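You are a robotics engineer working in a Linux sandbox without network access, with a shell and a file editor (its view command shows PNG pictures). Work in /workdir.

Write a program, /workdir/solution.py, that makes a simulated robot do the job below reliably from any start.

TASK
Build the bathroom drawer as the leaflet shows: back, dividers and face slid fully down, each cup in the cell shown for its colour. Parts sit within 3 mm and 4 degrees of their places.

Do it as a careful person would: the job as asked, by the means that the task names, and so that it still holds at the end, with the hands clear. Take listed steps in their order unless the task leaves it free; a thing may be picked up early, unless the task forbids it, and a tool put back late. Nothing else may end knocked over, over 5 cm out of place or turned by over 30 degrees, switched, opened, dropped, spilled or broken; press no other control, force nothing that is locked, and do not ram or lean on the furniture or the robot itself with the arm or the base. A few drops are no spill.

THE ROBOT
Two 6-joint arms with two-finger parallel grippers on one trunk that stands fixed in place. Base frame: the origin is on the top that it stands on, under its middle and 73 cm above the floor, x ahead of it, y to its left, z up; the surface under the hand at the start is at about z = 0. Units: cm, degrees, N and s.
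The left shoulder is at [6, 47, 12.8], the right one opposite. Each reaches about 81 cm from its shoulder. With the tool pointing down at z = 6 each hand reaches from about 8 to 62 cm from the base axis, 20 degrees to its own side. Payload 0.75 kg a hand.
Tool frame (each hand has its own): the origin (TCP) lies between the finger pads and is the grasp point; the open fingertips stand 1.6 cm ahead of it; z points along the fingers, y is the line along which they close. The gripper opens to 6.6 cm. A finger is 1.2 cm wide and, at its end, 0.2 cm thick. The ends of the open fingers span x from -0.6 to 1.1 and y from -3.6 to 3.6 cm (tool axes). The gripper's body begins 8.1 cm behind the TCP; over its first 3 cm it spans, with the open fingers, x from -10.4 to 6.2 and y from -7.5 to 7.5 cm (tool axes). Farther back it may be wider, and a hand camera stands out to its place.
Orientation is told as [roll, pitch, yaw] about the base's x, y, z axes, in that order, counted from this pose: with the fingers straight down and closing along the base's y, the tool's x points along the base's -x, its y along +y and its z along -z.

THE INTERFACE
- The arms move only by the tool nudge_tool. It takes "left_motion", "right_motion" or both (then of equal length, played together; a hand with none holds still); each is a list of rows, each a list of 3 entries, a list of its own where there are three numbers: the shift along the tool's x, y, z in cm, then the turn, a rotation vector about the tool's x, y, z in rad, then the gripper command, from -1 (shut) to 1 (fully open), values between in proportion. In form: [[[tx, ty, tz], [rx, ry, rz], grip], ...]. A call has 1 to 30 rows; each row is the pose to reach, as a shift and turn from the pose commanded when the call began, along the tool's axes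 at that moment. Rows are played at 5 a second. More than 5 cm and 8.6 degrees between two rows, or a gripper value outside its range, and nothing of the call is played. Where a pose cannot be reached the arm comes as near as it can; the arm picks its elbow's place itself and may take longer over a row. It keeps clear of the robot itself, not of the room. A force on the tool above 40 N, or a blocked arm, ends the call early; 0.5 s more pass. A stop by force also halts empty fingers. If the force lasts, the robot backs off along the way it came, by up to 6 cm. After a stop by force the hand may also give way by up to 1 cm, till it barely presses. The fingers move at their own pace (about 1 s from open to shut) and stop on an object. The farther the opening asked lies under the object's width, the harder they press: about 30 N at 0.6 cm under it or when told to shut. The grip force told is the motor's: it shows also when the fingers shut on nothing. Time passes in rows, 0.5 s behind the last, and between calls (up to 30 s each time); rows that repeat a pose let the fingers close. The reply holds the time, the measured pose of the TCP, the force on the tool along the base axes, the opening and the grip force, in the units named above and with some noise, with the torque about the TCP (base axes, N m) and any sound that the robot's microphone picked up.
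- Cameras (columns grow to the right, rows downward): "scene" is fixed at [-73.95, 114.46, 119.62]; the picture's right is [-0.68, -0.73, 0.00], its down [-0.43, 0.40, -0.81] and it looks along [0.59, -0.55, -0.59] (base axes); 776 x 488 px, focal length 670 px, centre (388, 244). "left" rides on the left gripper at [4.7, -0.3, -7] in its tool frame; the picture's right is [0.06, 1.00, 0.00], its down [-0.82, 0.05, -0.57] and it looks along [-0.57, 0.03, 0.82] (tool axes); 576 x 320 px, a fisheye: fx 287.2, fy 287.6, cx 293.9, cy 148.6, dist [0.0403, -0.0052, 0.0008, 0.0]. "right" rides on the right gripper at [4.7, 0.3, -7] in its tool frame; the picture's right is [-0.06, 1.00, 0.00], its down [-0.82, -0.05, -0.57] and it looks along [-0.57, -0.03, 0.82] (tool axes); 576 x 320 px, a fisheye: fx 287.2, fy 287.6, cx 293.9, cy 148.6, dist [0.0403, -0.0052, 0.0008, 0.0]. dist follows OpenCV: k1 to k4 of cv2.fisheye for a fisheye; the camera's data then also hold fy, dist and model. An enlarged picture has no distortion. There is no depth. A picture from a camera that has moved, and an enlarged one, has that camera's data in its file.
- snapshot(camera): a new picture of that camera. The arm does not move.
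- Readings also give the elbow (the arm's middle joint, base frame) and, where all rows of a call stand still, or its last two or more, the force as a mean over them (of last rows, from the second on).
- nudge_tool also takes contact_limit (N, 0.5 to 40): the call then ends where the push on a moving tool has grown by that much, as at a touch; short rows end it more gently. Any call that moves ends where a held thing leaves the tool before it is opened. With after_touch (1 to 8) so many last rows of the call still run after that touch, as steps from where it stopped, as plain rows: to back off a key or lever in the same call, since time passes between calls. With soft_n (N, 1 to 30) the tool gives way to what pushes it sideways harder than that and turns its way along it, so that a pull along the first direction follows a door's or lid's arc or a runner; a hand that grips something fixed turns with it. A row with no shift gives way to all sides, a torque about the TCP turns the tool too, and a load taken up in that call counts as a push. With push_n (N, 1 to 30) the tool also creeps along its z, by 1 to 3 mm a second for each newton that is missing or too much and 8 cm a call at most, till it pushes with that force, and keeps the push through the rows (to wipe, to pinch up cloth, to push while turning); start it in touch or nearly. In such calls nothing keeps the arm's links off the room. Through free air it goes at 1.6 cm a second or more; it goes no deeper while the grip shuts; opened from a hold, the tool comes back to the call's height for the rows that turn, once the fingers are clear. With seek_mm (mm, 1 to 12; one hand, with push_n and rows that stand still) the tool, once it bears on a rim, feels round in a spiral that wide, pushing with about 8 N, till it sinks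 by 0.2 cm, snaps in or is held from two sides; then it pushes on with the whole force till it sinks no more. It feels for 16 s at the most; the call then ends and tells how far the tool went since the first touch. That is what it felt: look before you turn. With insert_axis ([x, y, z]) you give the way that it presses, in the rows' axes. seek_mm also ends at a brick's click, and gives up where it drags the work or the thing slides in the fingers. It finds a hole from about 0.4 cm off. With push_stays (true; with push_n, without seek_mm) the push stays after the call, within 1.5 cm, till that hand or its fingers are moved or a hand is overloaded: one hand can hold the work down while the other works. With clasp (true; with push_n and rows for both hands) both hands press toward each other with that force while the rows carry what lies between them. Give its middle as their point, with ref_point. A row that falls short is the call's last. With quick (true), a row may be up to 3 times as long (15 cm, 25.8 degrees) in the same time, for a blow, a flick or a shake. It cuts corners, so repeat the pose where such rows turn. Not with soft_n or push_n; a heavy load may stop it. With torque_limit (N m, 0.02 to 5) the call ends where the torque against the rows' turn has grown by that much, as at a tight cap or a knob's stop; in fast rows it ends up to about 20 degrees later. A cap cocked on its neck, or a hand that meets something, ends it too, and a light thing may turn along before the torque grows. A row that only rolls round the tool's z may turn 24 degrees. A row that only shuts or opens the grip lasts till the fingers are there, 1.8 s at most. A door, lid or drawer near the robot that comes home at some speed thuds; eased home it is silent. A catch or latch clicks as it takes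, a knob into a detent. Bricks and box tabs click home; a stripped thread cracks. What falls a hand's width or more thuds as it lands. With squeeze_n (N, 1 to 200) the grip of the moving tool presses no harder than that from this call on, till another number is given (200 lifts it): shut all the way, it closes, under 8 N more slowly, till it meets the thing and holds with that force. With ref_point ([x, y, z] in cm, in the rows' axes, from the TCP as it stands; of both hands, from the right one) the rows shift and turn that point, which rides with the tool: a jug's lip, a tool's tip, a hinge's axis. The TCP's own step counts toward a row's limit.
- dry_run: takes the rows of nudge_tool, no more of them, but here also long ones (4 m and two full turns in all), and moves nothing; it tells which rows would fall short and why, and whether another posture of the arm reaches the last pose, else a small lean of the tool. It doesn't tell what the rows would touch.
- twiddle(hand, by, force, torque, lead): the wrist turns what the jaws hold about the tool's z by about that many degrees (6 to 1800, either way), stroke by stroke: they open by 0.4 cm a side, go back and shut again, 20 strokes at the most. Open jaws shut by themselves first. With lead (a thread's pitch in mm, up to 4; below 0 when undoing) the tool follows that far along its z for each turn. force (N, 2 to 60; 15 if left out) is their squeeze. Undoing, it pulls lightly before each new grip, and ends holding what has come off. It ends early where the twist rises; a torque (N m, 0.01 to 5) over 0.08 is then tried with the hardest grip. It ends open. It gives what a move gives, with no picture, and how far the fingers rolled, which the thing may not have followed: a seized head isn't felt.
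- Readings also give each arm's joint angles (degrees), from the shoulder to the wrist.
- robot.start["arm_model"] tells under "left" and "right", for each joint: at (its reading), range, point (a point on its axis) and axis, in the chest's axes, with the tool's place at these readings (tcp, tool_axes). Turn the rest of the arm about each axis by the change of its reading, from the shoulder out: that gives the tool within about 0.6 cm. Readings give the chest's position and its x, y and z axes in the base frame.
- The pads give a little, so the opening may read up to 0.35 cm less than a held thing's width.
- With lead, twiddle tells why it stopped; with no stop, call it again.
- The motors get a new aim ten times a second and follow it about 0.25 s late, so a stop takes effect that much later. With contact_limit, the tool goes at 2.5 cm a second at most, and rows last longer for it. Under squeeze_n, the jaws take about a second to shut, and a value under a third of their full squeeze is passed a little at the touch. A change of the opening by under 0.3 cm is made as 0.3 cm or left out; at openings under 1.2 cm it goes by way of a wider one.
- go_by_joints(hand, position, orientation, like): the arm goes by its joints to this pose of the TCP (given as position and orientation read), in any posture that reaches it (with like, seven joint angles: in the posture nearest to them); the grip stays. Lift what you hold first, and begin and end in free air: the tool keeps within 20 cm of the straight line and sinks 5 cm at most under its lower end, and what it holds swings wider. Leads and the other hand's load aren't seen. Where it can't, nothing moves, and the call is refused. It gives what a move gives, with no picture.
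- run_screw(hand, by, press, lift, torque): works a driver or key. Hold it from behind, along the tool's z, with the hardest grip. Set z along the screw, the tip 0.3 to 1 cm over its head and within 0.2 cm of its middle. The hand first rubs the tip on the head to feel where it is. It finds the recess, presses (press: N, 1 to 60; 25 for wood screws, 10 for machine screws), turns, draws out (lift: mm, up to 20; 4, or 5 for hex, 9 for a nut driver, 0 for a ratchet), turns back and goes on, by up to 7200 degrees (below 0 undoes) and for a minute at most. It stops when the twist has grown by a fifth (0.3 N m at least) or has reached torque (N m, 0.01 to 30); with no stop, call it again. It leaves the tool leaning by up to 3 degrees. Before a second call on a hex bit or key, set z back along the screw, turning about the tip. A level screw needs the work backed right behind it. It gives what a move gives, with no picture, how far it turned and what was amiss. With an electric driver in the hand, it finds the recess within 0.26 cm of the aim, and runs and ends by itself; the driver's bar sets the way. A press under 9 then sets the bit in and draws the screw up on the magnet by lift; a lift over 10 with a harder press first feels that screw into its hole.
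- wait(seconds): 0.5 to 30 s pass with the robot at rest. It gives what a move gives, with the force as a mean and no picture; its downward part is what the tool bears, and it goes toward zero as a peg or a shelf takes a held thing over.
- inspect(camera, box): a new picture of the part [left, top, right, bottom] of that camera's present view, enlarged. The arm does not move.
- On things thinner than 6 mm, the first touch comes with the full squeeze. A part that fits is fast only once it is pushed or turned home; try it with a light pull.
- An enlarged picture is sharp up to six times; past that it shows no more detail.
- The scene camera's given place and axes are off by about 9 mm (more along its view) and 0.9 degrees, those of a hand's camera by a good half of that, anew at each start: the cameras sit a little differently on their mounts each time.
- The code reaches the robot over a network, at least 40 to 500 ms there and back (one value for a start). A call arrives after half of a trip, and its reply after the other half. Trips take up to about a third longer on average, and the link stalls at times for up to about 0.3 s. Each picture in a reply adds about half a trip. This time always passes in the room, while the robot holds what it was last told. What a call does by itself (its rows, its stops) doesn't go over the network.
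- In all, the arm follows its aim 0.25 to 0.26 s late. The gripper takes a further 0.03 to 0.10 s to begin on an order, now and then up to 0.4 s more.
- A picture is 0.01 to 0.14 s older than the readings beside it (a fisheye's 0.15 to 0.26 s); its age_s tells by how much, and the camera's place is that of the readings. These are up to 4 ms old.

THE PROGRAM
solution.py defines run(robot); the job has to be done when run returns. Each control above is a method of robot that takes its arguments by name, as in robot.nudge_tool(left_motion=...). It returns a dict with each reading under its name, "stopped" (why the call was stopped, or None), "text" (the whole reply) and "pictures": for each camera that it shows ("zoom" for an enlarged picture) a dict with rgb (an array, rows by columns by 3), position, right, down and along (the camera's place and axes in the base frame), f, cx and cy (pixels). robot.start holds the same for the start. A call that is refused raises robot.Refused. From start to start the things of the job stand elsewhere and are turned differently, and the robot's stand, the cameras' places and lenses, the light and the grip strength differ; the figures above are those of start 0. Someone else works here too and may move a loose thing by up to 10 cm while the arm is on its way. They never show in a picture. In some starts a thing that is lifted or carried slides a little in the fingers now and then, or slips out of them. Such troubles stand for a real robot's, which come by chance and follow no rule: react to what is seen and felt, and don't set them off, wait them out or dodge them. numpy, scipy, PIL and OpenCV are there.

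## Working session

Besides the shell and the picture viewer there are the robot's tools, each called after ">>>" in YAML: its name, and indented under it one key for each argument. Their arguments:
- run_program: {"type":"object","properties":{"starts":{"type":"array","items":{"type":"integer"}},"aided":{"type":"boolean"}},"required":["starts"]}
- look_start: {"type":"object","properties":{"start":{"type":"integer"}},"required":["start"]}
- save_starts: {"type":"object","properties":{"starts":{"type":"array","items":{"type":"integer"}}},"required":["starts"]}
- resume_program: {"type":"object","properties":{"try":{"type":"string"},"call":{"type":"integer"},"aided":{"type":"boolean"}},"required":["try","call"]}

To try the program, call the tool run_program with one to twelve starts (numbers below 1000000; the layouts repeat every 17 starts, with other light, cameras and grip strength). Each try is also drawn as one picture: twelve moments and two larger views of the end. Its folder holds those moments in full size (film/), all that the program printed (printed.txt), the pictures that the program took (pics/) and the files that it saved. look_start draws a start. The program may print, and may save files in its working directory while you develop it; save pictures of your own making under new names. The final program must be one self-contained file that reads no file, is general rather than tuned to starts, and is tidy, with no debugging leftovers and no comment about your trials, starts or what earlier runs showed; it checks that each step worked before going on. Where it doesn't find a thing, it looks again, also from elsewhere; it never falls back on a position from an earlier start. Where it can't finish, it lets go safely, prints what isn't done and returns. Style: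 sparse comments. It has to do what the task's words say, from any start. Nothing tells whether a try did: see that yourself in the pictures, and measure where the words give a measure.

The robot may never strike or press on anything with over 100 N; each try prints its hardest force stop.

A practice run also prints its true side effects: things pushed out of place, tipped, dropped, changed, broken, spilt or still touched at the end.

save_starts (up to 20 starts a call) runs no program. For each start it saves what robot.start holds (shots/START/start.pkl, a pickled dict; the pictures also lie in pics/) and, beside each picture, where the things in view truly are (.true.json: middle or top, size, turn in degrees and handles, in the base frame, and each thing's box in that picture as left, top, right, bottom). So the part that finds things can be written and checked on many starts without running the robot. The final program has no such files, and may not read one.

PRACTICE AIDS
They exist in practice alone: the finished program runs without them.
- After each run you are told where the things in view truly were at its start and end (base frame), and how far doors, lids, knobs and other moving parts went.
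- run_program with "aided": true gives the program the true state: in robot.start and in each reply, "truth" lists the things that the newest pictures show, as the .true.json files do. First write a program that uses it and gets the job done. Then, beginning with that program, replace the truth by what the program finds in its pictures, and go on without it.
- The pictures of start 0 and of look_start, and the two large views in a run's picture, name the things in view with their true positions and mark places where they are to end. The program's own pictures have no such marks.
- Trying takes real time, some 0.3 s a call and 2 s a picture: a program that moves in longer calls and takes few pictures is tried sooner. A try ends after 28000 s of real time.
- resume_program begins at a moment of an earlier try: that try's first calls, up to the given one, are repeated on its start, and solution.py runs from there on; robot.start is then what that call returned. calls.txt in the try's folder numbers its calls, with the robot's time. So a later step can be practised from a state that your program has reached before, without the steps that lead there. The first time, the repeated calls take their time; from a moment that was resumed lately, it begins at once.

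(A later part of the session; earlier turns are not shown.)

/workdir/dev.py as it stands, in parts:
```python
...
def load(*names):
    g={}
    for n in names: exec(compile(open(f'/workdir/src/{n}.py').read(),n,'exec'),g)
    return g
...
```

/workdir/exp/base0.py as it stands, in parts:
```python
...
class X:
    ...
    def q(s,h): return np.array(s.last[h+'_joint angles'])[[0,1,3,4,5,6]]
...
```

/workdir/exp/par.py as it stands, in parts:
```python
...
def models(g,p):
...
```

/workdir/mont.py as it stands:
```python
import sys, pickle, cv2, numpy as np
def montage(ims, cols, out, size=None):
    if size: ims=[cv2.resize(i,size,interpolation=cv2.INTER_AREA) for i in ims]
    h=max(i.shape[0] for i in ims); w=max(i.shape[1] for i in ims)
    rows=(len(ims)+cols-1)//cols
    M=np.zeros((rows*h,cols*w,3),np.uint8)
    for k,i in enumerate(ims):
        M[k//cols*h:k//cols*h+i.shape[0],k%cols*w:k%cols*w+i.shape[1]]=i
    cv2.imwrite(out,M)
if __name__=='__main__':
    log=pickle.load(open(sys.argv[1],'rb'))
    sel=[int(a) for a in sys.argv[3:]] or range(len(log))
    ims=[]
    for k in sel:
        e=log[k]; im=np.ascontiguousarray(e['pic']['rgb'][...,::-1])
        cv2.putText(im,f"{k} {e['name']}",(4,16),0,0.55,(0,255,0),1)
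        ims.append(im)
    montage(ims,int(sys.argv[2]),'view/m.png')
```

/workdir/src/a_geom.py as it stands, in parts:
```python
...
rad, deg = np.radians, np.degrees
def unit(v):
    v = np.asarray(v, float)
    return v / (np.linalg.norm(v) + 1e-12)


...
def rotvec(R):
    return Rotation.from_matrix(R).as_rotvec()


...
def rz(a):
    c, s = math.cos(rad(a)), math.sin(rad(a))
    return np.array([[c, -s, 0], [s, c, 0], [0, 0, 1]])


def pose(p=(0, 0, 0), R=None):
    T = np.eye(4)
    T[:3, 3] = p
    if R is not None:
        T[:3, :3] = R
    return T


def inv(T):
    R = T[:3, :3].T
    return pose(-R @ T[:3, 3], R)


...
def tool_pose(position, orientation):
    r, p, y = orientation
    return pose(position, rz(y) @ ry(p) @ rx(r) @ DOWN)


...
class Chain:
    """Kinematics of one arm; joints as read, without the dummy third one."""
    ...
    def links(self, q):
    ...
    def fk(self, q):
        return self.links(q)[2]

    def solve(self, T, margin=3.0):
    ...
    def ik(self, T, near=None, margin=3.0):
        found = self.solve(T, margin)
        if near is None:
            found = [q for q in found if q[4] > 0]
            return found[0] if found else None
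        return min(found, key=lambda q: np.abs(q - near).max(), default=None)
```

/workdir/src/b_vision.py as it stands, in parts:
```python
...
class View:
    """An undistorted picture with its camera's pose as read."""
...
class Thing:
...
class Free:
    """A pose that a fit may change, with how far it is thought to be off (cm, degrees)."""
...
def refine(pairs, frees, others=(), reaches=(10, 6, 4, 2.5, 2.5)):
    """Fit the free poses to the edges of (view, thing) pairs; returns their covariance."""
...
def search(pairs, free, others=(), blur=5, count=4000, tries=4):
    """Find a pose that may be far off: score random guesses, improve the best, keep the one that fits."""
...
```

>>> run_program:
  starts: [2,8,14,7,19]
  aided: true

```text
start 2: the program ran to its end; ended at 192 s after 150 calls; force stops 0; side effects: none; picture: runs/006_start2/film.png
truly, at the start (base frame, cm): drawer shell middle [30.6, 3.6, 4.7], turned -18.0 degrees; drawer back middle [31.5, -24.8, 4.4], turned 0.0 degrees; long divider middle [31.5, -16.0, 3.5], turned 0.0 degrees; long divider middle [31.5, -20.3, 3.5], turned 0.0 degrees; short divider middle [33.5, 23.0, 3.5], turned 0.0 degrees; short divider middle [33.5, 27.0, 3.5], turned 0.0 degrees; short divider middle [33.5, 31.0, 3.5], turned 0.0 degrees; square cup middle [18.4, 32.2, 4.3], turned 79.0 degrees; square cup middle [36.0, 35.7, 4.3], turned 14.0 degrees; square cup middle [19.3, 24.1, 4.3], turned 51.0 degrees; square cup middle [22.6, 40.8, 4.3], turned -94.0 degrees; bathroom drawer face middle [31.5, -31.3, 6.0], turned 0.0 degrees; drawer kit board middle [31.5, 4.0, 1.4], turned -90.0 degrees; leaflet middle [56.8, 42.0, 13.3], turned -90.0 degrees
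truly, at the end (base frame, cm): drawer shell middle [30.6, 3.6, 4.7], turned -18.0 degrees; drawer back middle [31.5, -24.8, 4.4], turned 0.0 degrees; long divider middle [31.5, -16.0, 3.5], turned 0.0 degrees; long divider middle [31.5, -20.3, 3.5], turned 0.0 degrees; short divider middle [33.5, 23.0, 3.5], turned 0.0 degrees; short divider middle [33.5, 27.0, 3.5], turned 0.0 degrees; short divider middle [33.5, 31.0, 3.5], turned 0.0 degrees; square cup middle [18.4, 32.2, 4.3], turned 79.0 degrees; square cup middle [36.0, 35.7, 4.3], turned 14.0 degrees; square cup middle [19.3, 24.1, 4.3], turned 51.0 degrees; square cup middle [22.6, 40.8, 4.3], turned -94.0 degrees; bathroom drawer face middle [31.5, -31.3, 6.0], turned 0.0 degrees; leaflet middle [56.8, 42.0, 13.3], turned -90.0 degrees

start 8: the program ran to its end; ended at 251 s after 150 calls; force stops 0; side effects: none; picture: runs/006_start8/film.png
truly, at the start (base frame, cm): drawer shell middle [31.7, -9.9, 4.7], turned 8.0 degrees; drawer back middle [31.5, -34.8, 4.4], turned 0.0 degrees; long divider middle [31.5, -26.0, 3.5], turned 0.0 degrees; long divider middle [31.5, -30.3, 3.5], turned 0.0 degrees; short divider middle [33.5, 13.0, 3.5], turned 0.0 degrees; short divider middle [33.5, 17.0, 3.5], turned 0.0 degrees; short divider middle [33.5, 21.0, 3.5], turned 0.0 degrees; square cup middle [19.9, 30.2, 4.3], turned -90.0 degrees; square cup middle [29.6, 29.4, 4.3], turned -66.0 degrees; square cup middle [17.1, 11.6, 4.3], turned 147.0 degrees; square cup middle [19.8, 21.6, 4.3], turned 124.0 degrees; bathroom drawer face middle [31.5, -41.3, 6.0], turned 0.0 degrees; drawer kit board middle [31.5, -6.0, 1.4], turned -90.0 degrees; leaflet middle [56.8, 32.0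, 13.3], turned -90.0 degrees
truly, at the end (base frame, cm): drawer shell middle [31.7, -9.9, 4.7], turned 8.0 degrees; drawer back middle [31.5, -34.8, 4.4], turned 0.0 degrees; long divider middle [31.5, -26.0, 3.5], turned 0.0 degrees; long divider middle [31.5, -30.3, 3.5], turned 0.0 degrees; short divider middle [33.5, 13.0, 3.5], turned 0.0 degrees; short divider middle [33.5, 17.0, 3.5], turned 0.0 degrees; short divider middle [33.5, 21.0, 3.5], turned 0.0 degrees; square cup middle [19.9, 30.2, 4.3], turned -90.0 degrees; square cup middle [29.6, 29.4, 4.3], turned -66.0 degrees; square cup middle [17.1, 11.6, 4.3], turned 147.0 degrees; square cup middle [19.8, 21.6, 4.3], turned 124.0 degrees; bathroom drawer face middle [31.5, -41.3, 6.0], turned 0.0 degrees

start 14: the program ran to its end; ended at 233 s after 150 calls; force stops 0; side effects: none; picture: runs/006_start14/film.png
truly, at the start (base frame, cm): drawer shell middle [33.6, 7.2, 4.7], turned 94.0 degrees; drawer back middle [31.5, -24.8, 4.4], turned 0.0 degrees; long divider middle [31.5, -16.0, 3.5], turned 0.0 degrees; long divider middle [31.5, -20.3, 3.5], turned 0.0 degrees; short divider middle [33.5, 23.0, 3.5], turned 0.0 degrees; short divider middle [33.5, 27.0, 3.5], turned 0.0 degrees; short divider middle [33.5, 31.0, 3.5], turned 0.0 degrees; square cup middle [14.1, 27.3, 3.7], turned -97.0 degrees; square cup middle [19.2, 41.7, 4.3], turned -15.0 degrees; square cup middle [42.9, 38.5, 4.3], turned -90.0 degrees; square cup middle [26.5, 41.2, 4.3], turned -91.0 degrees; bathroom drawer face middle [31.5, -31.3, 6.0], turned 0.0 degrees; drawer kit board middle [31.5, 4.0, 1.4], turned -90.0 degrees; leaflet middle [56.8, 42.0, 13.3], turned -90.0 degrees
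truly, at the end (base frame, cm): drawer shell middle [33.6, 7.2, 4.7], turned 94.0 degrees; drawer back middle [31.5, -24.8, 4.4], turned 0.0 degrees; long divider middle [31.5, -16.0, 3.5], turned 0.0 degrees; long divider middle [31.5, -20.3, 3.5], turned 0.0 degrees; short divider middle [33.5, 23.0, 3.5], turned 0.0 degrees; short divider middle [33.5, 27.0, 3.5], turned 0.0 degrees; short divider middle [33.5, 31.0, 3.5], turned 0.0 degrees; square cup middle [14.1, 27.3, 3.7], turned -97.0 degrees; square cup middle [19.2, 41.7, 4.3], turned -15.0 degrees; square cup middle [42.9, 38.5, 4.3], turned -90.0 degrees; square cup middle [26.5, 41.2, 4.3], turned -91.0 degrees; bathroom drawer face middle [31.5, -31.3, 6.0], turned 0.0 degrees; leaflet middle [56.8, 42.0, 13.3], turned -90.0 degrees

start 7: the program ran to its end; ended at 191 s after 150 calls; force stops 0; side effects: none; picture: runs/006_start7/film.png
truly, at the start (base frame, cm): drawer shell middle [24.3, 3.8, 4.7], turned 22.0 degrees; drawer back middle [31.5, -24.8, 4.4], turned 0.0 degrees; long divider middle [31.5, -16.0, 3.5], turned 0.0 degrees; long divider middle [31.5, -20.3, 3.5], turned 0.0 degrees; short divider middle [33.5, 23.0, 3.5], turned 0.0 degrees; short divider middle [33.5, 27.0, 3.5], turned 0.0 degrees; short divider middle [33.5, 31.0, 3.5], turned 0.0 degrees; square cup middle [18.4, 30.0, 4.3], turned 30.0 degrees; square cup middle [19.8, 38.5, 4.3], turned -38.0 degrees; square cup middle [42.9, 38.5, 4.3], turned -90.0 degrees; square cup middle [35.7, 40.1, 4.3], turned 73.0 degrees; bathroom drawer face middle [31.5, -31.3, 6.0], turned 0.0 degrees; drawer kit board middle [31.5, 4.0, 1.4], turned -90.0 degrees; leaflet middle [56.8, 42.0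, 13.3], turned -90.0 degrees
truly, at the end (base frame, cm): drawer shell middle [24.3, 3.8, 4.7], turned 22.0 degrees; drawer back middle [31.5, -24.8, 4.4], turned 0.0 degrees; long divider middle [31.5, -16.0, 3.5], turned 0.0 degrees; long divider middle [31.5, -20.3, 3.5], turned 0.0 degrees; short divider middle [33.5, 23.0, 3.5], turned 0.0 degrees; short divider middle [33.5, 27.0, 3.5], turned 0.0 degrees; short divider middle [33.5, 31.0, 3.5], turned 0.0 degrees; square cup middle [18.4, 30.0, 4.3], turned 30.0 degrees; square cup middle [19.8, 38.5, 4.3], turned -38.0 degrees; square cup middle [42.9, 38.5, 4.3], turned -90.0 degrees; square cup middle [35.7, 40.1, 4.3], turned 73.0 degrees; bathroom drawer face middle [31.5, -31.3, 6.0], turned 0.0 degrees; leaflet middle [56.8, 42.0, 13.3], turned -90.0 degrees

start 19: the program ran to its end; ended at 235 s after 150 calls; force stops 0; side effects: none; picture: runs/006_start19/film.png
truly, at the start (base frame, cm): drawer shell middle [30.6, 3.6, 4.7], turned -18.0 degrees; drawer back middle [31.5, -24.8, 4.4], turned 0.0 degrees; long divider middle [31.5, -16.0, 3.5], turned 0.0 degrees; long divider middle [31.5, -20.3, 3.5], turned 0.0 degrees; short divider middle [33.5, 23.0, 3.5], turned 0.0 degrees; short divider middle [33.5, 27.0, 3.5], turned 0.0 degrees; short divider middle [33.5, 31.0, 3.5], turned 0.0 degrees; square cup middle [18.4, 32.2, 4.3], turned 79.0 degrees; square cup middle [36.0, 35.7, 4.3], turned 14.0 degrees; square cup middle [19.3, 24.1, 4.3], turned 51.0 degrees; square cup middle [22.6, 40.8, 4.3], turned -94.0 degrees; bathroom drawer face middle [31.5, -31.3, 6.0], turned 0.0 degrees; drawer kit board middle [31.5, 4.0, 1.4], turned -90.0 degrees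; leaflet middle [56.8, 42.0, 13.3], turned -90.0 degrees
truly, at the end (base frame, cm): drawer shell middle [30.6, 3.6, 4.7], turned -18.0 degrees; drawer back middle [31.5, -24.8, 4.4], turned 0.0 degrees; long divider middle [31.5, -16.0, 3.5], turned 0.0 degrees; long divider middle [31.5, -20.3, 3.5], turned 0.0 degrees; short divider middle [33.5, 23.0, 3.5], turned 0.0 degrees; short divider middle [33.5, 27.0, 3.5], turned 0.0 degrees; short divider middle [33.5, 31.0, 3.5], turned 0.0 degrees; square cup middle [18.4, 32.2, 4.3], turned 79.0 degrees; square cup middle [36.0, 35.7, 4.3], turned 14.0 degrees; square cup middle [19.3, 24.1, 4.3], turned 51.0 degrees; square cup middle [22.6, 40.8, 4.3], turned -94.0 degrees; bathroom drawer face middle [31.5, -31.3, 6.0], turned 0.0 degrees; leaflet middle [56.8, 42.0, 13.3], turned -90.0 degrees
```

```bash
cd /workdir && cat > exp/fit3.py <<'EOF'
import sys; sys.path[:0]=['/workdir','/workdir/exp']
from dev import *
import par
g=load('a_geom','b_vision'); globals().update({k:v for k,v in g.items() if not k.startswith('__')})
P=dict(par.PAR); P.update(kx=8.5,kw=0.8,kd=0.6,kh=4.5,hx=4.7,hw=.4,FT=1.6,hd=2.5,hz=5.3,fsh=5.5,fs=.54,sd=2.3,ssd=2.3,gw=.33,gb=.48)
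M=par.models(g,P)
def world(truth):
    w=[]
    for o in truth:
        n=o['name']; c=np.array(o['centre']); R=rz(o['yaw'])
        if n=='drawer shell': w.insert(0,Thing(M['shell'],pose([c[0],c[1],1.2],R)@pose([0,-10.05,0])))
        elif n=='drawer back': w.append(Thing(M['back'],pose([c[0],c[1]-.026,1.2],R)))
        elif n=='long divider': w.append(Thing(M['long'],pose([c[0],c[1]-.026,1.2],R)))
        elif n=='short divider': w.append(Thing(M['short'],pose([c[0],c[1]+.03,1.2],R)))
        elif 'face' in n: w.append(Thing(M['face'],pose([c[0],c[1]+2.0,1.2],R)))
        elif 'board' in n: w.append(Thing(M['board'],pose([c[0],c[1],0],rz(90)@R)))
    return w
def block(v): v.blocked=cv2.dilate(((v.rgb.max(2)<80)&(np.ptp(v.rgb,axis=2)<12)&(np.arange(576)[:,None]>360)&(np.abs(np.arange(576)-288)[None]>70)).astype(np.uint8),np.ones((7,7)))>0
if __name__=='__main__':
  out=[]
  for st in map(int,sys.argv[1:]):
    log=pickle.load(open(f'runs/006_start{st}/log.pkl','rb'))
    w=world(json.load(open(f'shots/{st%17}/pics/000_scene.true.json'))['things'])
    vs=[]
    for e in log:
        if e['name']!='cal': continue
        v=View(e['pic']); block(v); h=e['cam']; T=tool_pose(e['last'][h+'_position'],e['last'][h+'_orientation'])
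        s=search([(v,t) for t in w],Free(v,T[:3,3],0.5,2.7),w,blur=8,count=8000); v._maps={}
        vs.append((v,e,T,s))
    good=[x for x in vs if x[3]>0.5]
    for it in range(2):
        fr=[Free(w[0],w[0].T[:3,3],[.3,.3,1e-3],[1e-3,1e-3,1])]+[Free(x[0],x[0].T[:3,3],1,2) for x in good]
        refine([(x[0],t) for x in good for t in w],fr,w,(4,2.5))
    print(st,'shell moved',fr[0].moved,np.round(sorted(x[3] for x in vs),2))
    for v,e,T,s in good:
        h=e['cam']; out.append(dict(st=st,h=h,T=T,C=v.T,Cr=v.read,cmd=e['cmd'][h],s=s,q=np.array(e['last'][h+'_joint angles'])[[0,1,3,4,5,6]],F=e['last'][h+'_mean force']))
  pickle.dump(out,open(f'exp/fit3_{sys.argv[1]}.pkl','wb'))
EOF
(python3 exp/fit3.py 2 8 14 & python3 exp/fit3.py 7 19; wait)
```

```text
7 shell moved [-0.    -0.001  0.    -0.    -0.    -0.   ] [0.55 0.59 0.6  0.62 0.63 0.63 0.64 0.64 0.64 0.64 0.65 0.66 0.66 0.67 0.67 0.67 0.68 0.68 0.68 0.69 0.69 0.69 0.69 0.7  0.7  0.7  0.71 0.71 0.71 0.71 0.71 0.72 0.72
 0.73 0.73 0.73 0.73 0.73 0.73 0.73 0.73 0.74 0.74 0.77]
19 shell moved [ 0. -0.  0. -0. -0. -0.] [0.62 0.63 0.66 0.67 0.68 0.69 0.69 0.7  0.7  0.7  0.71 0.71 0.72 0.72 0.72 0.72 0.72 0.73 0.73 0.73 0.73 0.74 0.74 0.74 0.75 0.75 0.75 0.75 0.75 0.76 0.76 0.76 0.76
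 0.76 0.76 0.76 0.77 0.77 0.77 0.78 0.78 0.79 0.79 0.8 ]
2 shell moved [-0.    -0.001  0.    -0.    -0.    -0.   ] [0.65 0.66 0.68 0.68 0.69 0.69 0.69 0.69 0.69 0.7  0.7  0.7  0.7  0.7  0.7  0.7  0.7  0.71 0.72 0.72 0.72 0.72 0.72 0.72 0.72 0.73 0.73 0.73 0.73 0.74 0.74 0.74 0.75
 0.75 0.75 0.75 0.75 0.75 0.77 0.77 0.77 0.78 0.78 0.81]
8 shell moved [ 0.    -0.001  0.    -0.     0.     0.   ] [0.67 0.67 0.68 0.68 0.68 0.68 0.69 0.69 0.7  0.7  0.7  0.7  0.7  0.7  0.71 0.71 0.71 0.71 0.71 0.72 0.72 0.72 0.72 0.72 0.72 0.73 0.73 0.73 0.73 0.73 0.74 0.74 0.74
 0.75 0.75 0.75 0.75 0.76 0.77 0.77 0.78 0.79 0.79 0.81]
14 shell moved [-0.     0.001  0.001 -0.     0.     0.   ] [0.56 0.6  0.61 0.62 0.62 0.62 0.63 0.63 0.64 0.65 0.65 0.66 0.66 0.66 0.67 0.67 0.68 0.68 0.68 0.68 0.68 0.68 0.69 0.69 0.69 0.69 0.69 0.7  0.7  0.7  0.71 0.71 0.71
 0.71 0.72 0.72 0.72 0.73 0.74 0.74 0.74 0.75 0.76 0.76]
```

```bash
cd /workdir && cat > exp/fit4.py <<'EOF'
import sys; sys.path[:0]=['/workdir','/workdir/exp']
from dev import *
g=load('a_geom'); globals().update({k:v for k,v in g.items() if not k.startswith('__')})
np.set_printoptions(precision=2)
D=pickle.load(open('exp/fit3_2.pkl','rb'))+pickle.load(open('exp/fit3_7.pkl','rb'))
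st=pickle.load(open('shots/5/start.pkl','rb')); CH={h:Chain(st['arm_model'][h],st['chest position']) for h in('left','right')}
def jac(ch,q):
    T=ch.fk(q); J=np.zeros((6,6))
    for j in range(6):
        d=np.zeros(6); d[j]=0.01; T2=ch.fk(q+d)
        J[:3,j]=(T2[:3,3]-T[:3,3])/0.01; J[3:,j]=deg(rotvec(T2[:3,:3]@T[:3,:3].T))/0.01
    return J
for d in D:
    ch=CH[d['h']]; d['qr']=ch.ik(d['T'],d['q'],0); d['qc']=ch.ik(d['cmd'],d['q'],0)
    Tt=d['C']@inv(d['Cr'])@d['T']; d['Tt']=Tt
    d['e']=np.r_[Tt[:3,3]-d['T'][:3,3],deg(rotvec(Tt[:3,:3]@d['T'][:3,:3].T))]
    d['J']=jac(ch,d['qr']); d['ej']=np.linalg.solve(d['J'],d['e'])
def torque(ch,q):
    el,wr,T=ch.links(q); J=np.zeros(6)
    def U(q):
        el,wr,T=ch.links(q); return 0.9*el[2]+0.6*wr[2]+1.0*(wr+T[:3,2]*9)[2]
    for j in range(6):
        e=np.zeros(6); e[j]=.01; J[j]=-(U(q+e)-U(q))/rad(.01)
    return J/50
def feats(d,model):
    ch=CH[d['h']]; J=d['J']; T=d['T']; R=T[:3,:3]; cols=[]; q=d['qr']
    if 'mount' in model:
        cols+=[np.r_[R[:,k],0,0,0] for k in range(3)]+[np.r_[0,0,0,R[:,k]] for k in range(3)]
    if 'base' in model:
        cols+=[np.r_[np.eye(3)[k],0,0,0] for k in range(3)]+[np.r_[rad(np.cross(np.eye(3)[k],T[:3,3]-ch.shoulder)),np.eye(3)[k]] for k in range(2)]
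    if 'off' in model: cols+=[J[:,j] for j in range(5)]
    if 'flex' in model:
        t=torque(ch,q); cols+=[J[:,j]*t[j]*(1,1,1,5,5)[j] for j in range(1,5)]
    if 'sign' in model:
        t=torque(ch,q); cols+=[J[:,j]*np.tanh(t[j]*40) for j in range(3,5)]
    if 'len' in model:
        el,wr,_=ch.links(q); cols+=[np.r_[unit(el-ch.shoulder),0,0,0],np.r_[unit(wr-el),0,0,0]]
    if 'gain' in model: cols+=[J[:,j]*rad(q[j]-(0,0,90,0,80,0)[j]) for j in range(6)]
    if 'lag' in model: cols+=[J[:,j]*(d['qc']-q)[j] for j in range(6)]
    if 'rj' in model: cols+=[np.r_[0,0,0,J[3:,j]] for j in range(5)]
    return np.array(cols).T
W=np.array([1/.1]*3+[1/.3]*3)
if __name__=='__main__':
  for model in (('mount','off'),('mount','off','base'),('mount','off','base','flex'),('mount','off','base','len'),('mount','off','base','flex','len'),('mount','off','base','flex','len','sign'),('mount','off','base','flex','len','gain'),('mount','off','base','flex','len','lag'),('mount','off','base','flex','len','rj')):
    res=[]
    for s in (2,19,8,14,7):
      for h in CH:
        S=[d for d in D if d['st']==s and d['h']==h]
        A=np.vstack([feats(d,model)*W[:,None] for d in S]); b=np.concatenate([d['e']*W for d in S])
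        x=np.linalg.solve(A.T@A+np.eye(A.shape[1])*.01,A.T@b); r=(b-A@x).reshape(-1,6)/W; res.append(r)
        if model==('mount','off','base','flex','len'): print(s,h,x)
    print(model,A.shape,np.vstack(res).std(0))
  for d in [d for d in D if d['st']==8 and d['h']=='left'][:22]: print(d['qr'].round(),d['e'],d['ej'])
EOF
python3 exp/fit4.py
```

```text
('mount', 'off') (132, 11) [0.09 0.08 0.09 0.17 0.17 0.11]
('mount', 'off', 'base') (132, 16) [0.03 0.04 0.04 0.09 0.08 0.04]
('mount', 'off', 'base', 'flex') (132, 20) [0.03 0.04 0.04 0.09 0.08 0.04]
('mount', 'off', 'base', 'len') (132, 18) [0.03 0.03 0.04 0.09 0.08 0.04]
2 left [-0.38 -0.37  0.68  0.39 -0.02  2.5  -0.06  0.09  0.01  0.01 -0.4   0.14  0.68 -0.89 -0.66  1.1   0.02  0.21  0.14  0.1   0.03  0.05]
2 right [ 0.06  0.43 -1.03 -0.36 -1.04  4.48  0.03 -0.34 -0.11  0.1  -0.01 -1.65  0.25 -0.97  4.99  0.62 -0.02  0.59 -0.3  -0.44  0.06  0.07]
19 left [ 0.63  0.22 -0.87 -0.16 -0.23  2.44  0.03 -0.03  0.02  0.01 -0.49  0.24  0.75 -0.53 -0.64  1.05  0.02 -0.12  0.04  0.03  0.05  0.09]
19 right [ 0.71  0.37 -0.72  0.05  0.18  5.52 -0.   -0.55 -0.04  0.25 -0.15 -1.68  0.57 -0.77  4.99  0.64 -0.07  0.32 -0.15 -0.28  0.08  0.08]
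8 left [ 0.23  0.09  0.08 -0.14  0.09 -2.67 -0.41  0.31  0.16 -0.17 -0.46 -0.35  0.58 -0.39  0.99 -0.86 -0.    0.2   0.11  0.18  0.06  0.1 ]
8 right [ 0.08  0.08 -0.55 -0.01  0.03  2.03  0.1   0.19  0.05 -0.26 -0.45  0.5   0.5  -0.21 -1.75  0.04 -0.02  0.14 -0.16 -0.07 -0.04 -0.  ]
14 left [-0.41 -0.48  0.44 -0.31  0.03 -2.07  0.43 -0.12  0.09  0.01 -0.32  1.13 -0.04 -0.74 -3.71  0.88  0.08  1.29  0.08 -0.18  0.01  0.06]
14 right [ 0.04  0.25  0.34  0.5   0.26  1.13 -0.43 -0.08  0.19 -0.01 -0.28 -0.19  0.43  0.33  0.79 -1.64 -0.07 -0.05 -0.01  0.02  0.03  0.01]
7 left [-0.85  0.14  0.24 -0.47  0.14  6.79  0.66  0.05  0.01  0.1   0.21  0.75  0.2  -0.6  -2.14  3.27 -0.05  0.03  0.12 -0.06  0.06  0.04]
7 right [-0.41 -0.01  0.9   0.34  0.22 -0.11 -0.31 -0.24  0.07 -0.06  0.05 -0.47 -0.   -0.1   1.86 -0.58 -0.06  0.09 -0.17 -0.06  0.03  0.09]
('mount', 'off', 'base', 'flex', 'len') (132, 22) [0.03 0.03 0.04 0.09 0.08 0.04]
('mount', 'off', 'base', 'flex', 'len', 'sign') (132, 24) [0.03 0.03 0.04 0.09 0.08 0.04]
('mount', 'off', 'base', 'flex', 'len', 'gain') (132, 28) [0.03 0.03 0.04 0.09 0.07 0.04]
('mount', 'off', 'base', 'flex', 'len', 'lag') (132, 28) [0.03 0.03 0.04 0.09 0.08 0.04]
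('mount', 'off', 'base', 'flex', 'len', 'rj') (132, 27) [0.03 0.03 0.04 0.09 0.07 0.04]
[  69.   20.   48.   -5.   87. -149.] [-0.24 -0.41  0.25 -1.64  1.24  2.34] [ 0.19  0.24 -0.67  0.54 -0.39  3.05]
[  46.    3.   77.    8.   87. -106.] [ 0.08 -0.17  0.33 -1.21  0.5   2.93] [-0.19 -0.19 -0.21  0.57 -0.51  2.86]
[ 85.  -1.  89. -28.  83. -71.] [-0.35 -0.17  0.06 -1.96  0.59  2.23] [ 0.42 -0.15  0.03  0.26 -0.34  3.22]
[ 61.  33.  45.   1. 103. 153.] [-0.29 -0.43  0.08 -1.06  0.34  2.86] [ 0.19 -0.1   0.02  0.87 -0.74  3.22]
[ 45.   1.  87. -11.  84. -60.] [ 0.    0.07  0.18 -1.79 -0.17  2.73] [-0.46 -0.63  0.42  0.77 -0.7   2.52]
[ 47.   1.  77.   0. 103. -96.] [ 0.   -0.12  0.18 -1.13 -0.31  2.89] [-0.2  -0.48  0.22  0.6  -0.8   2.81]
[ 66.  -6.  94. -10.  89.  93.] [-0.69 -0.29 -0.   -1.43  0.24  2.77] [ 0.93 -0.5   0.5   0.58 -0.53  3.89]
[ 30. -21. 116.  61.  64.  94.] [ 0.03  0.    0.75 -0.73  2.48  2.27] [-0.02 -0.68 -0.36  0.38 -0.47  3.85]
[ 51.  11.  84.  16.  87. -36.] [-0.17  0.09  0.04 -0.62  0.05  3.24] [-0.12 -1.26  1.75  0.52 -1.77  2.69]
[ 57.   0.  78.   9.  90. 159.] [-0.37 -0.48  0.31 -1.13  0.82  2.83] [ 0.53 -0.15 -0.22  0.59 -0.65  3.49]
[ 70. -17. 118. -17.  70.  70.] [-0.61 -0.06  0.04 -1.66  0.68  2.81] [ 0.8  -0.63  0.42  0.55 -0.07  3.74]
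[ 89. -16. 117. -34.  80.  47.] [-0.7   0.08 -0.14 -1.87  0.56  2.39] [ 1.14 -0.32  0.37  0.57  0.31  3.91]
[ 83.  -3.  97. -16.  93.  34.] [-0.49  0.04  0.08 -1.2   0.34  2.76] [ 0.34 -0.43  0.17  0.86 -0.02  3.19]
[ 82.  32.  50. -24.  86. 112.] [-0.61 -0.25 -0.18 -1.75  1.02  2.26] [ 0.45 -0.09  0.36  0.64 -0.56  3.38]
[ 84.  10.  77. -20. 114.  -1.] [-0.56 -0.01 -0.09 -1.38 -0.9   2.42] [ 0.67 -0.46  0.62  0.62 -0.46  3.74]
[ 54.  17.  59.   0. 103. 141.] [-0.35 -0.35  0.16 -1.38  0.19  2.76] [ 0.22 -0.58  0.57  0.96 -1.    3.2 ]
[ 59.  18.  60.   1. 101. 145.] [-0.34 -0.44  0.16 -1.21  0.37  2.83] [ 0.28 -0.16 -0.05  0.88 -0.67  3.29]
[  79.  -23.  102.  -14.   71. -145.] [-0.51 -0.4   0.33 -1.81  1.53  2.12] [ 0.99  0.15 -0.56  0.01 -0.19  3.76]
[ 58.  -6. 102.   1.  83. 124.] [-0.46 -0.37  0.14 -1.09  0.32  3.04] [ 0.55 -0.42  0.2   0.79 -0.59  3.5 ]
[ 69.  19.  72.  -8. 101. -92.] [-0.01 -0.23  0.02 -1.27 -0.27  2.83] [-0.23 -0.18  0.04  0.77 -0.74  2.8 ]
[ 81.  -5.  87. -26.  97.  93.] [-0.72 -0.17 -0.11 -1.84  0.41  2.22] [ 0.92 -0.3   0.34  0.68 -0.2   3.71]
[ 59.   1.  87.  18.  66. 159.] [-0.15 -0.4   0.45 -1.07  1.88  2.73] [ 0.21  0.04 -0.53  0.63 -0.42  3.36]
```

```bash
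cd /workdir
cat > exp/fit5.py <<'EOF'
import sys; sys.path[:0]=['/workdir','/workdir/exp']
from fit4 import *
def tq(ch,q):
    out=[]
    for j in range(6):
        e=np.zeros(6); e[j]=.01
        a,b=ch.links(q+e),ch.links(q)
        out.append([-(a[0][2]-b[0][2])/rad(.01),-(a[1][2]-b[1][2])/rad(.01),-(a[2][2,2]-b[2][2,2])/rad(.01)*10,-(a[2][2,0]-b[2][2,0])/rad(.01)*10])
    return np.array(out)/30
for s in (2,19,8,14,7):
  for h in CH:
    S=[d for d in D if d['st']==s and d['h']==h]; ch=CH[h]
    line=f'{s} {h} '
    for j in range(6):
        A=[];b=[]
        for p,d in zip(S,S[1:]):
            mv=d['qr'][j]-p['qr'][j]
            if abs(mv)<3: continue
            t=tq(ch,d['qr'])[j]; tt=(0.9*t[0]+0.6*t[1]+1.0*t[1]+0.9*t[2])
            A.append([tt,-np.sign(mv)]); b.append(d['qr'][j]-d['qc'][j])
        A=np.array(A);b=np.array(b); x=np.linalg.solve(A.T@A+1e-3*np.eye(2),A.T@b)
        line+=' | %.2f %.2f (%.2f)'%(x[0],x[1],(b-A@x).std())
    print(line)
for j in range(6):
    A=[];b=[]
    for p,d in zip(D,D[1:]):
        mv=d['qr'][j]-p['qr'][j]
        if abs(mv)<3 or p['h']!=d['h']: continue
        t=tq(CH[d['h']],d['qr'])[j]; tt=(0.9*t[0]+1.6*t[1]+0.9*t[2])
        A.append(list(t)+[1,-np.sign(mv),-np.sign(mv)*abs(tt)]); b.append(d['qr'][j]-d['qc'][j])
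    A=np.array(A);b=np.array(b); x=np.linalg.solve(A.T@A+1e-3*np.eye(A.shape[1]),A.T@b); print(j,x,(b-A@x).std())
EOF
python3 exp/fit5.py; python3 mont.py runs/006_start2/log.pkl 3 0 1 2 25 26 27;python3 -c "
import cv2; im=cv2.imread('view/m.png'); im=(255*(im/255.)**0.6).astype('uint8'); cv2.imwrite('view/m.png',cv2.resize(im,None,fx=.7,fy=.7,interpolation=cv2.INTER_AREA))"
```

```text
2 left  | 0.00 0.28 (0.08) | 0.37 0.46 (0.11) | 0.31 0.47 (0.19) | 1.69 0.12 (0.14) | 1.25 0.18 (0.17) | 0.00 0.30 (0.13)
2 right  | 0.00 0.24 (0.08) | 0.34 0.54 (0.16) | 0.34 0.39 (0.14) | 1.64 0.11 (0.17) | 1.43 0.06 (0.09) | 0.00 0.40 (0.15)
19 left  | 0.00 0.29 (0.07) | 0.36 0.56 (0.18) | 0.33 0.52 (0.16) | 2.39 0.14 (0.14) | 0.77 0.10 (0.19) | 0.00 0.34 (0.11)
19 right  | 0.00 0.26 (0.08) | 0.37 0.46 (0.11) | 0.29 0.26 (0.18) | 1.28 0.13 (0.14) | 1.46 -0.05 (0.12) | 0.00 0.36 (0.15)
8 left  | 0.00 0.30 (0.07) | 0.33 0.54 (0.14) | 0.39 0.47 (0.12) | 1.74 0.13 (0.09) | 0.51 0.07 (0.11) | 0.00 0.33 (0.14)
8 right  | 0.00 0.29 (0.08) | 0.34 0.51 (0.14) | 0.35 0.40 (0.21) | 1.86 0.10 (0.11) | 0.86 0.10 (0.18) | 0.00 0.30 (0.13)
14 left  | 0.00 0.28 (0.09) | 0.32 0.54 (0.14) | 0.38 0.41 (0.16) | 1.50 0.14 (0.11) | 0.64 0.10 (0.18) | 0.00 0.40 (0.15)
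14 right  | 0.00 0.28 (0.12) | 0.34 0.48 (0.13) | 0.33 0.46 (0.20) | 2.20 0.07 (0.14) | 1.04 0.09 (0.17) | 0.00 0.31 (0.13)
7 left  | 0.00 0.31 (0.12) | 0.35 0.52 (0.15) | 0.36 0.44 (0.16) | 1.33 0.14 (0.13) | 1.11 0.07 (0.16) | 0.00 0.35 (0.14)
7 right  | 0.00 0.31 (0.09) | 0.34 0.53 (0.12) | 0.36 0.47 (0.11) | 1.58 0.09 (0.09) | 0.15 0.08 (0.12) | 0.00 0.38 (0.14)
0 [0.   0.   0.   0.   0.01 0.28 0.  ] 0.09625859421663355
1 [ 1.14 -0.24  0.54 -0.06  0.82  0.16  0.16] 0.1126206193573848
2 [ 0.    2.01  0.4   0.05 -1.43 -0.29  0.45] 0.1794432113231011
3 [ 0.    0.    1.61 -0.12 -0.03  0.11  0.08] 0.13257260477026855
4 [ 0.    0.    0.71 -0.11  0.    0.05  0.64] 0.16414213543739956
5 [ 0.    0.    0.   -0.    0.01  0.35  0.  ] 0.14451783243971586
```

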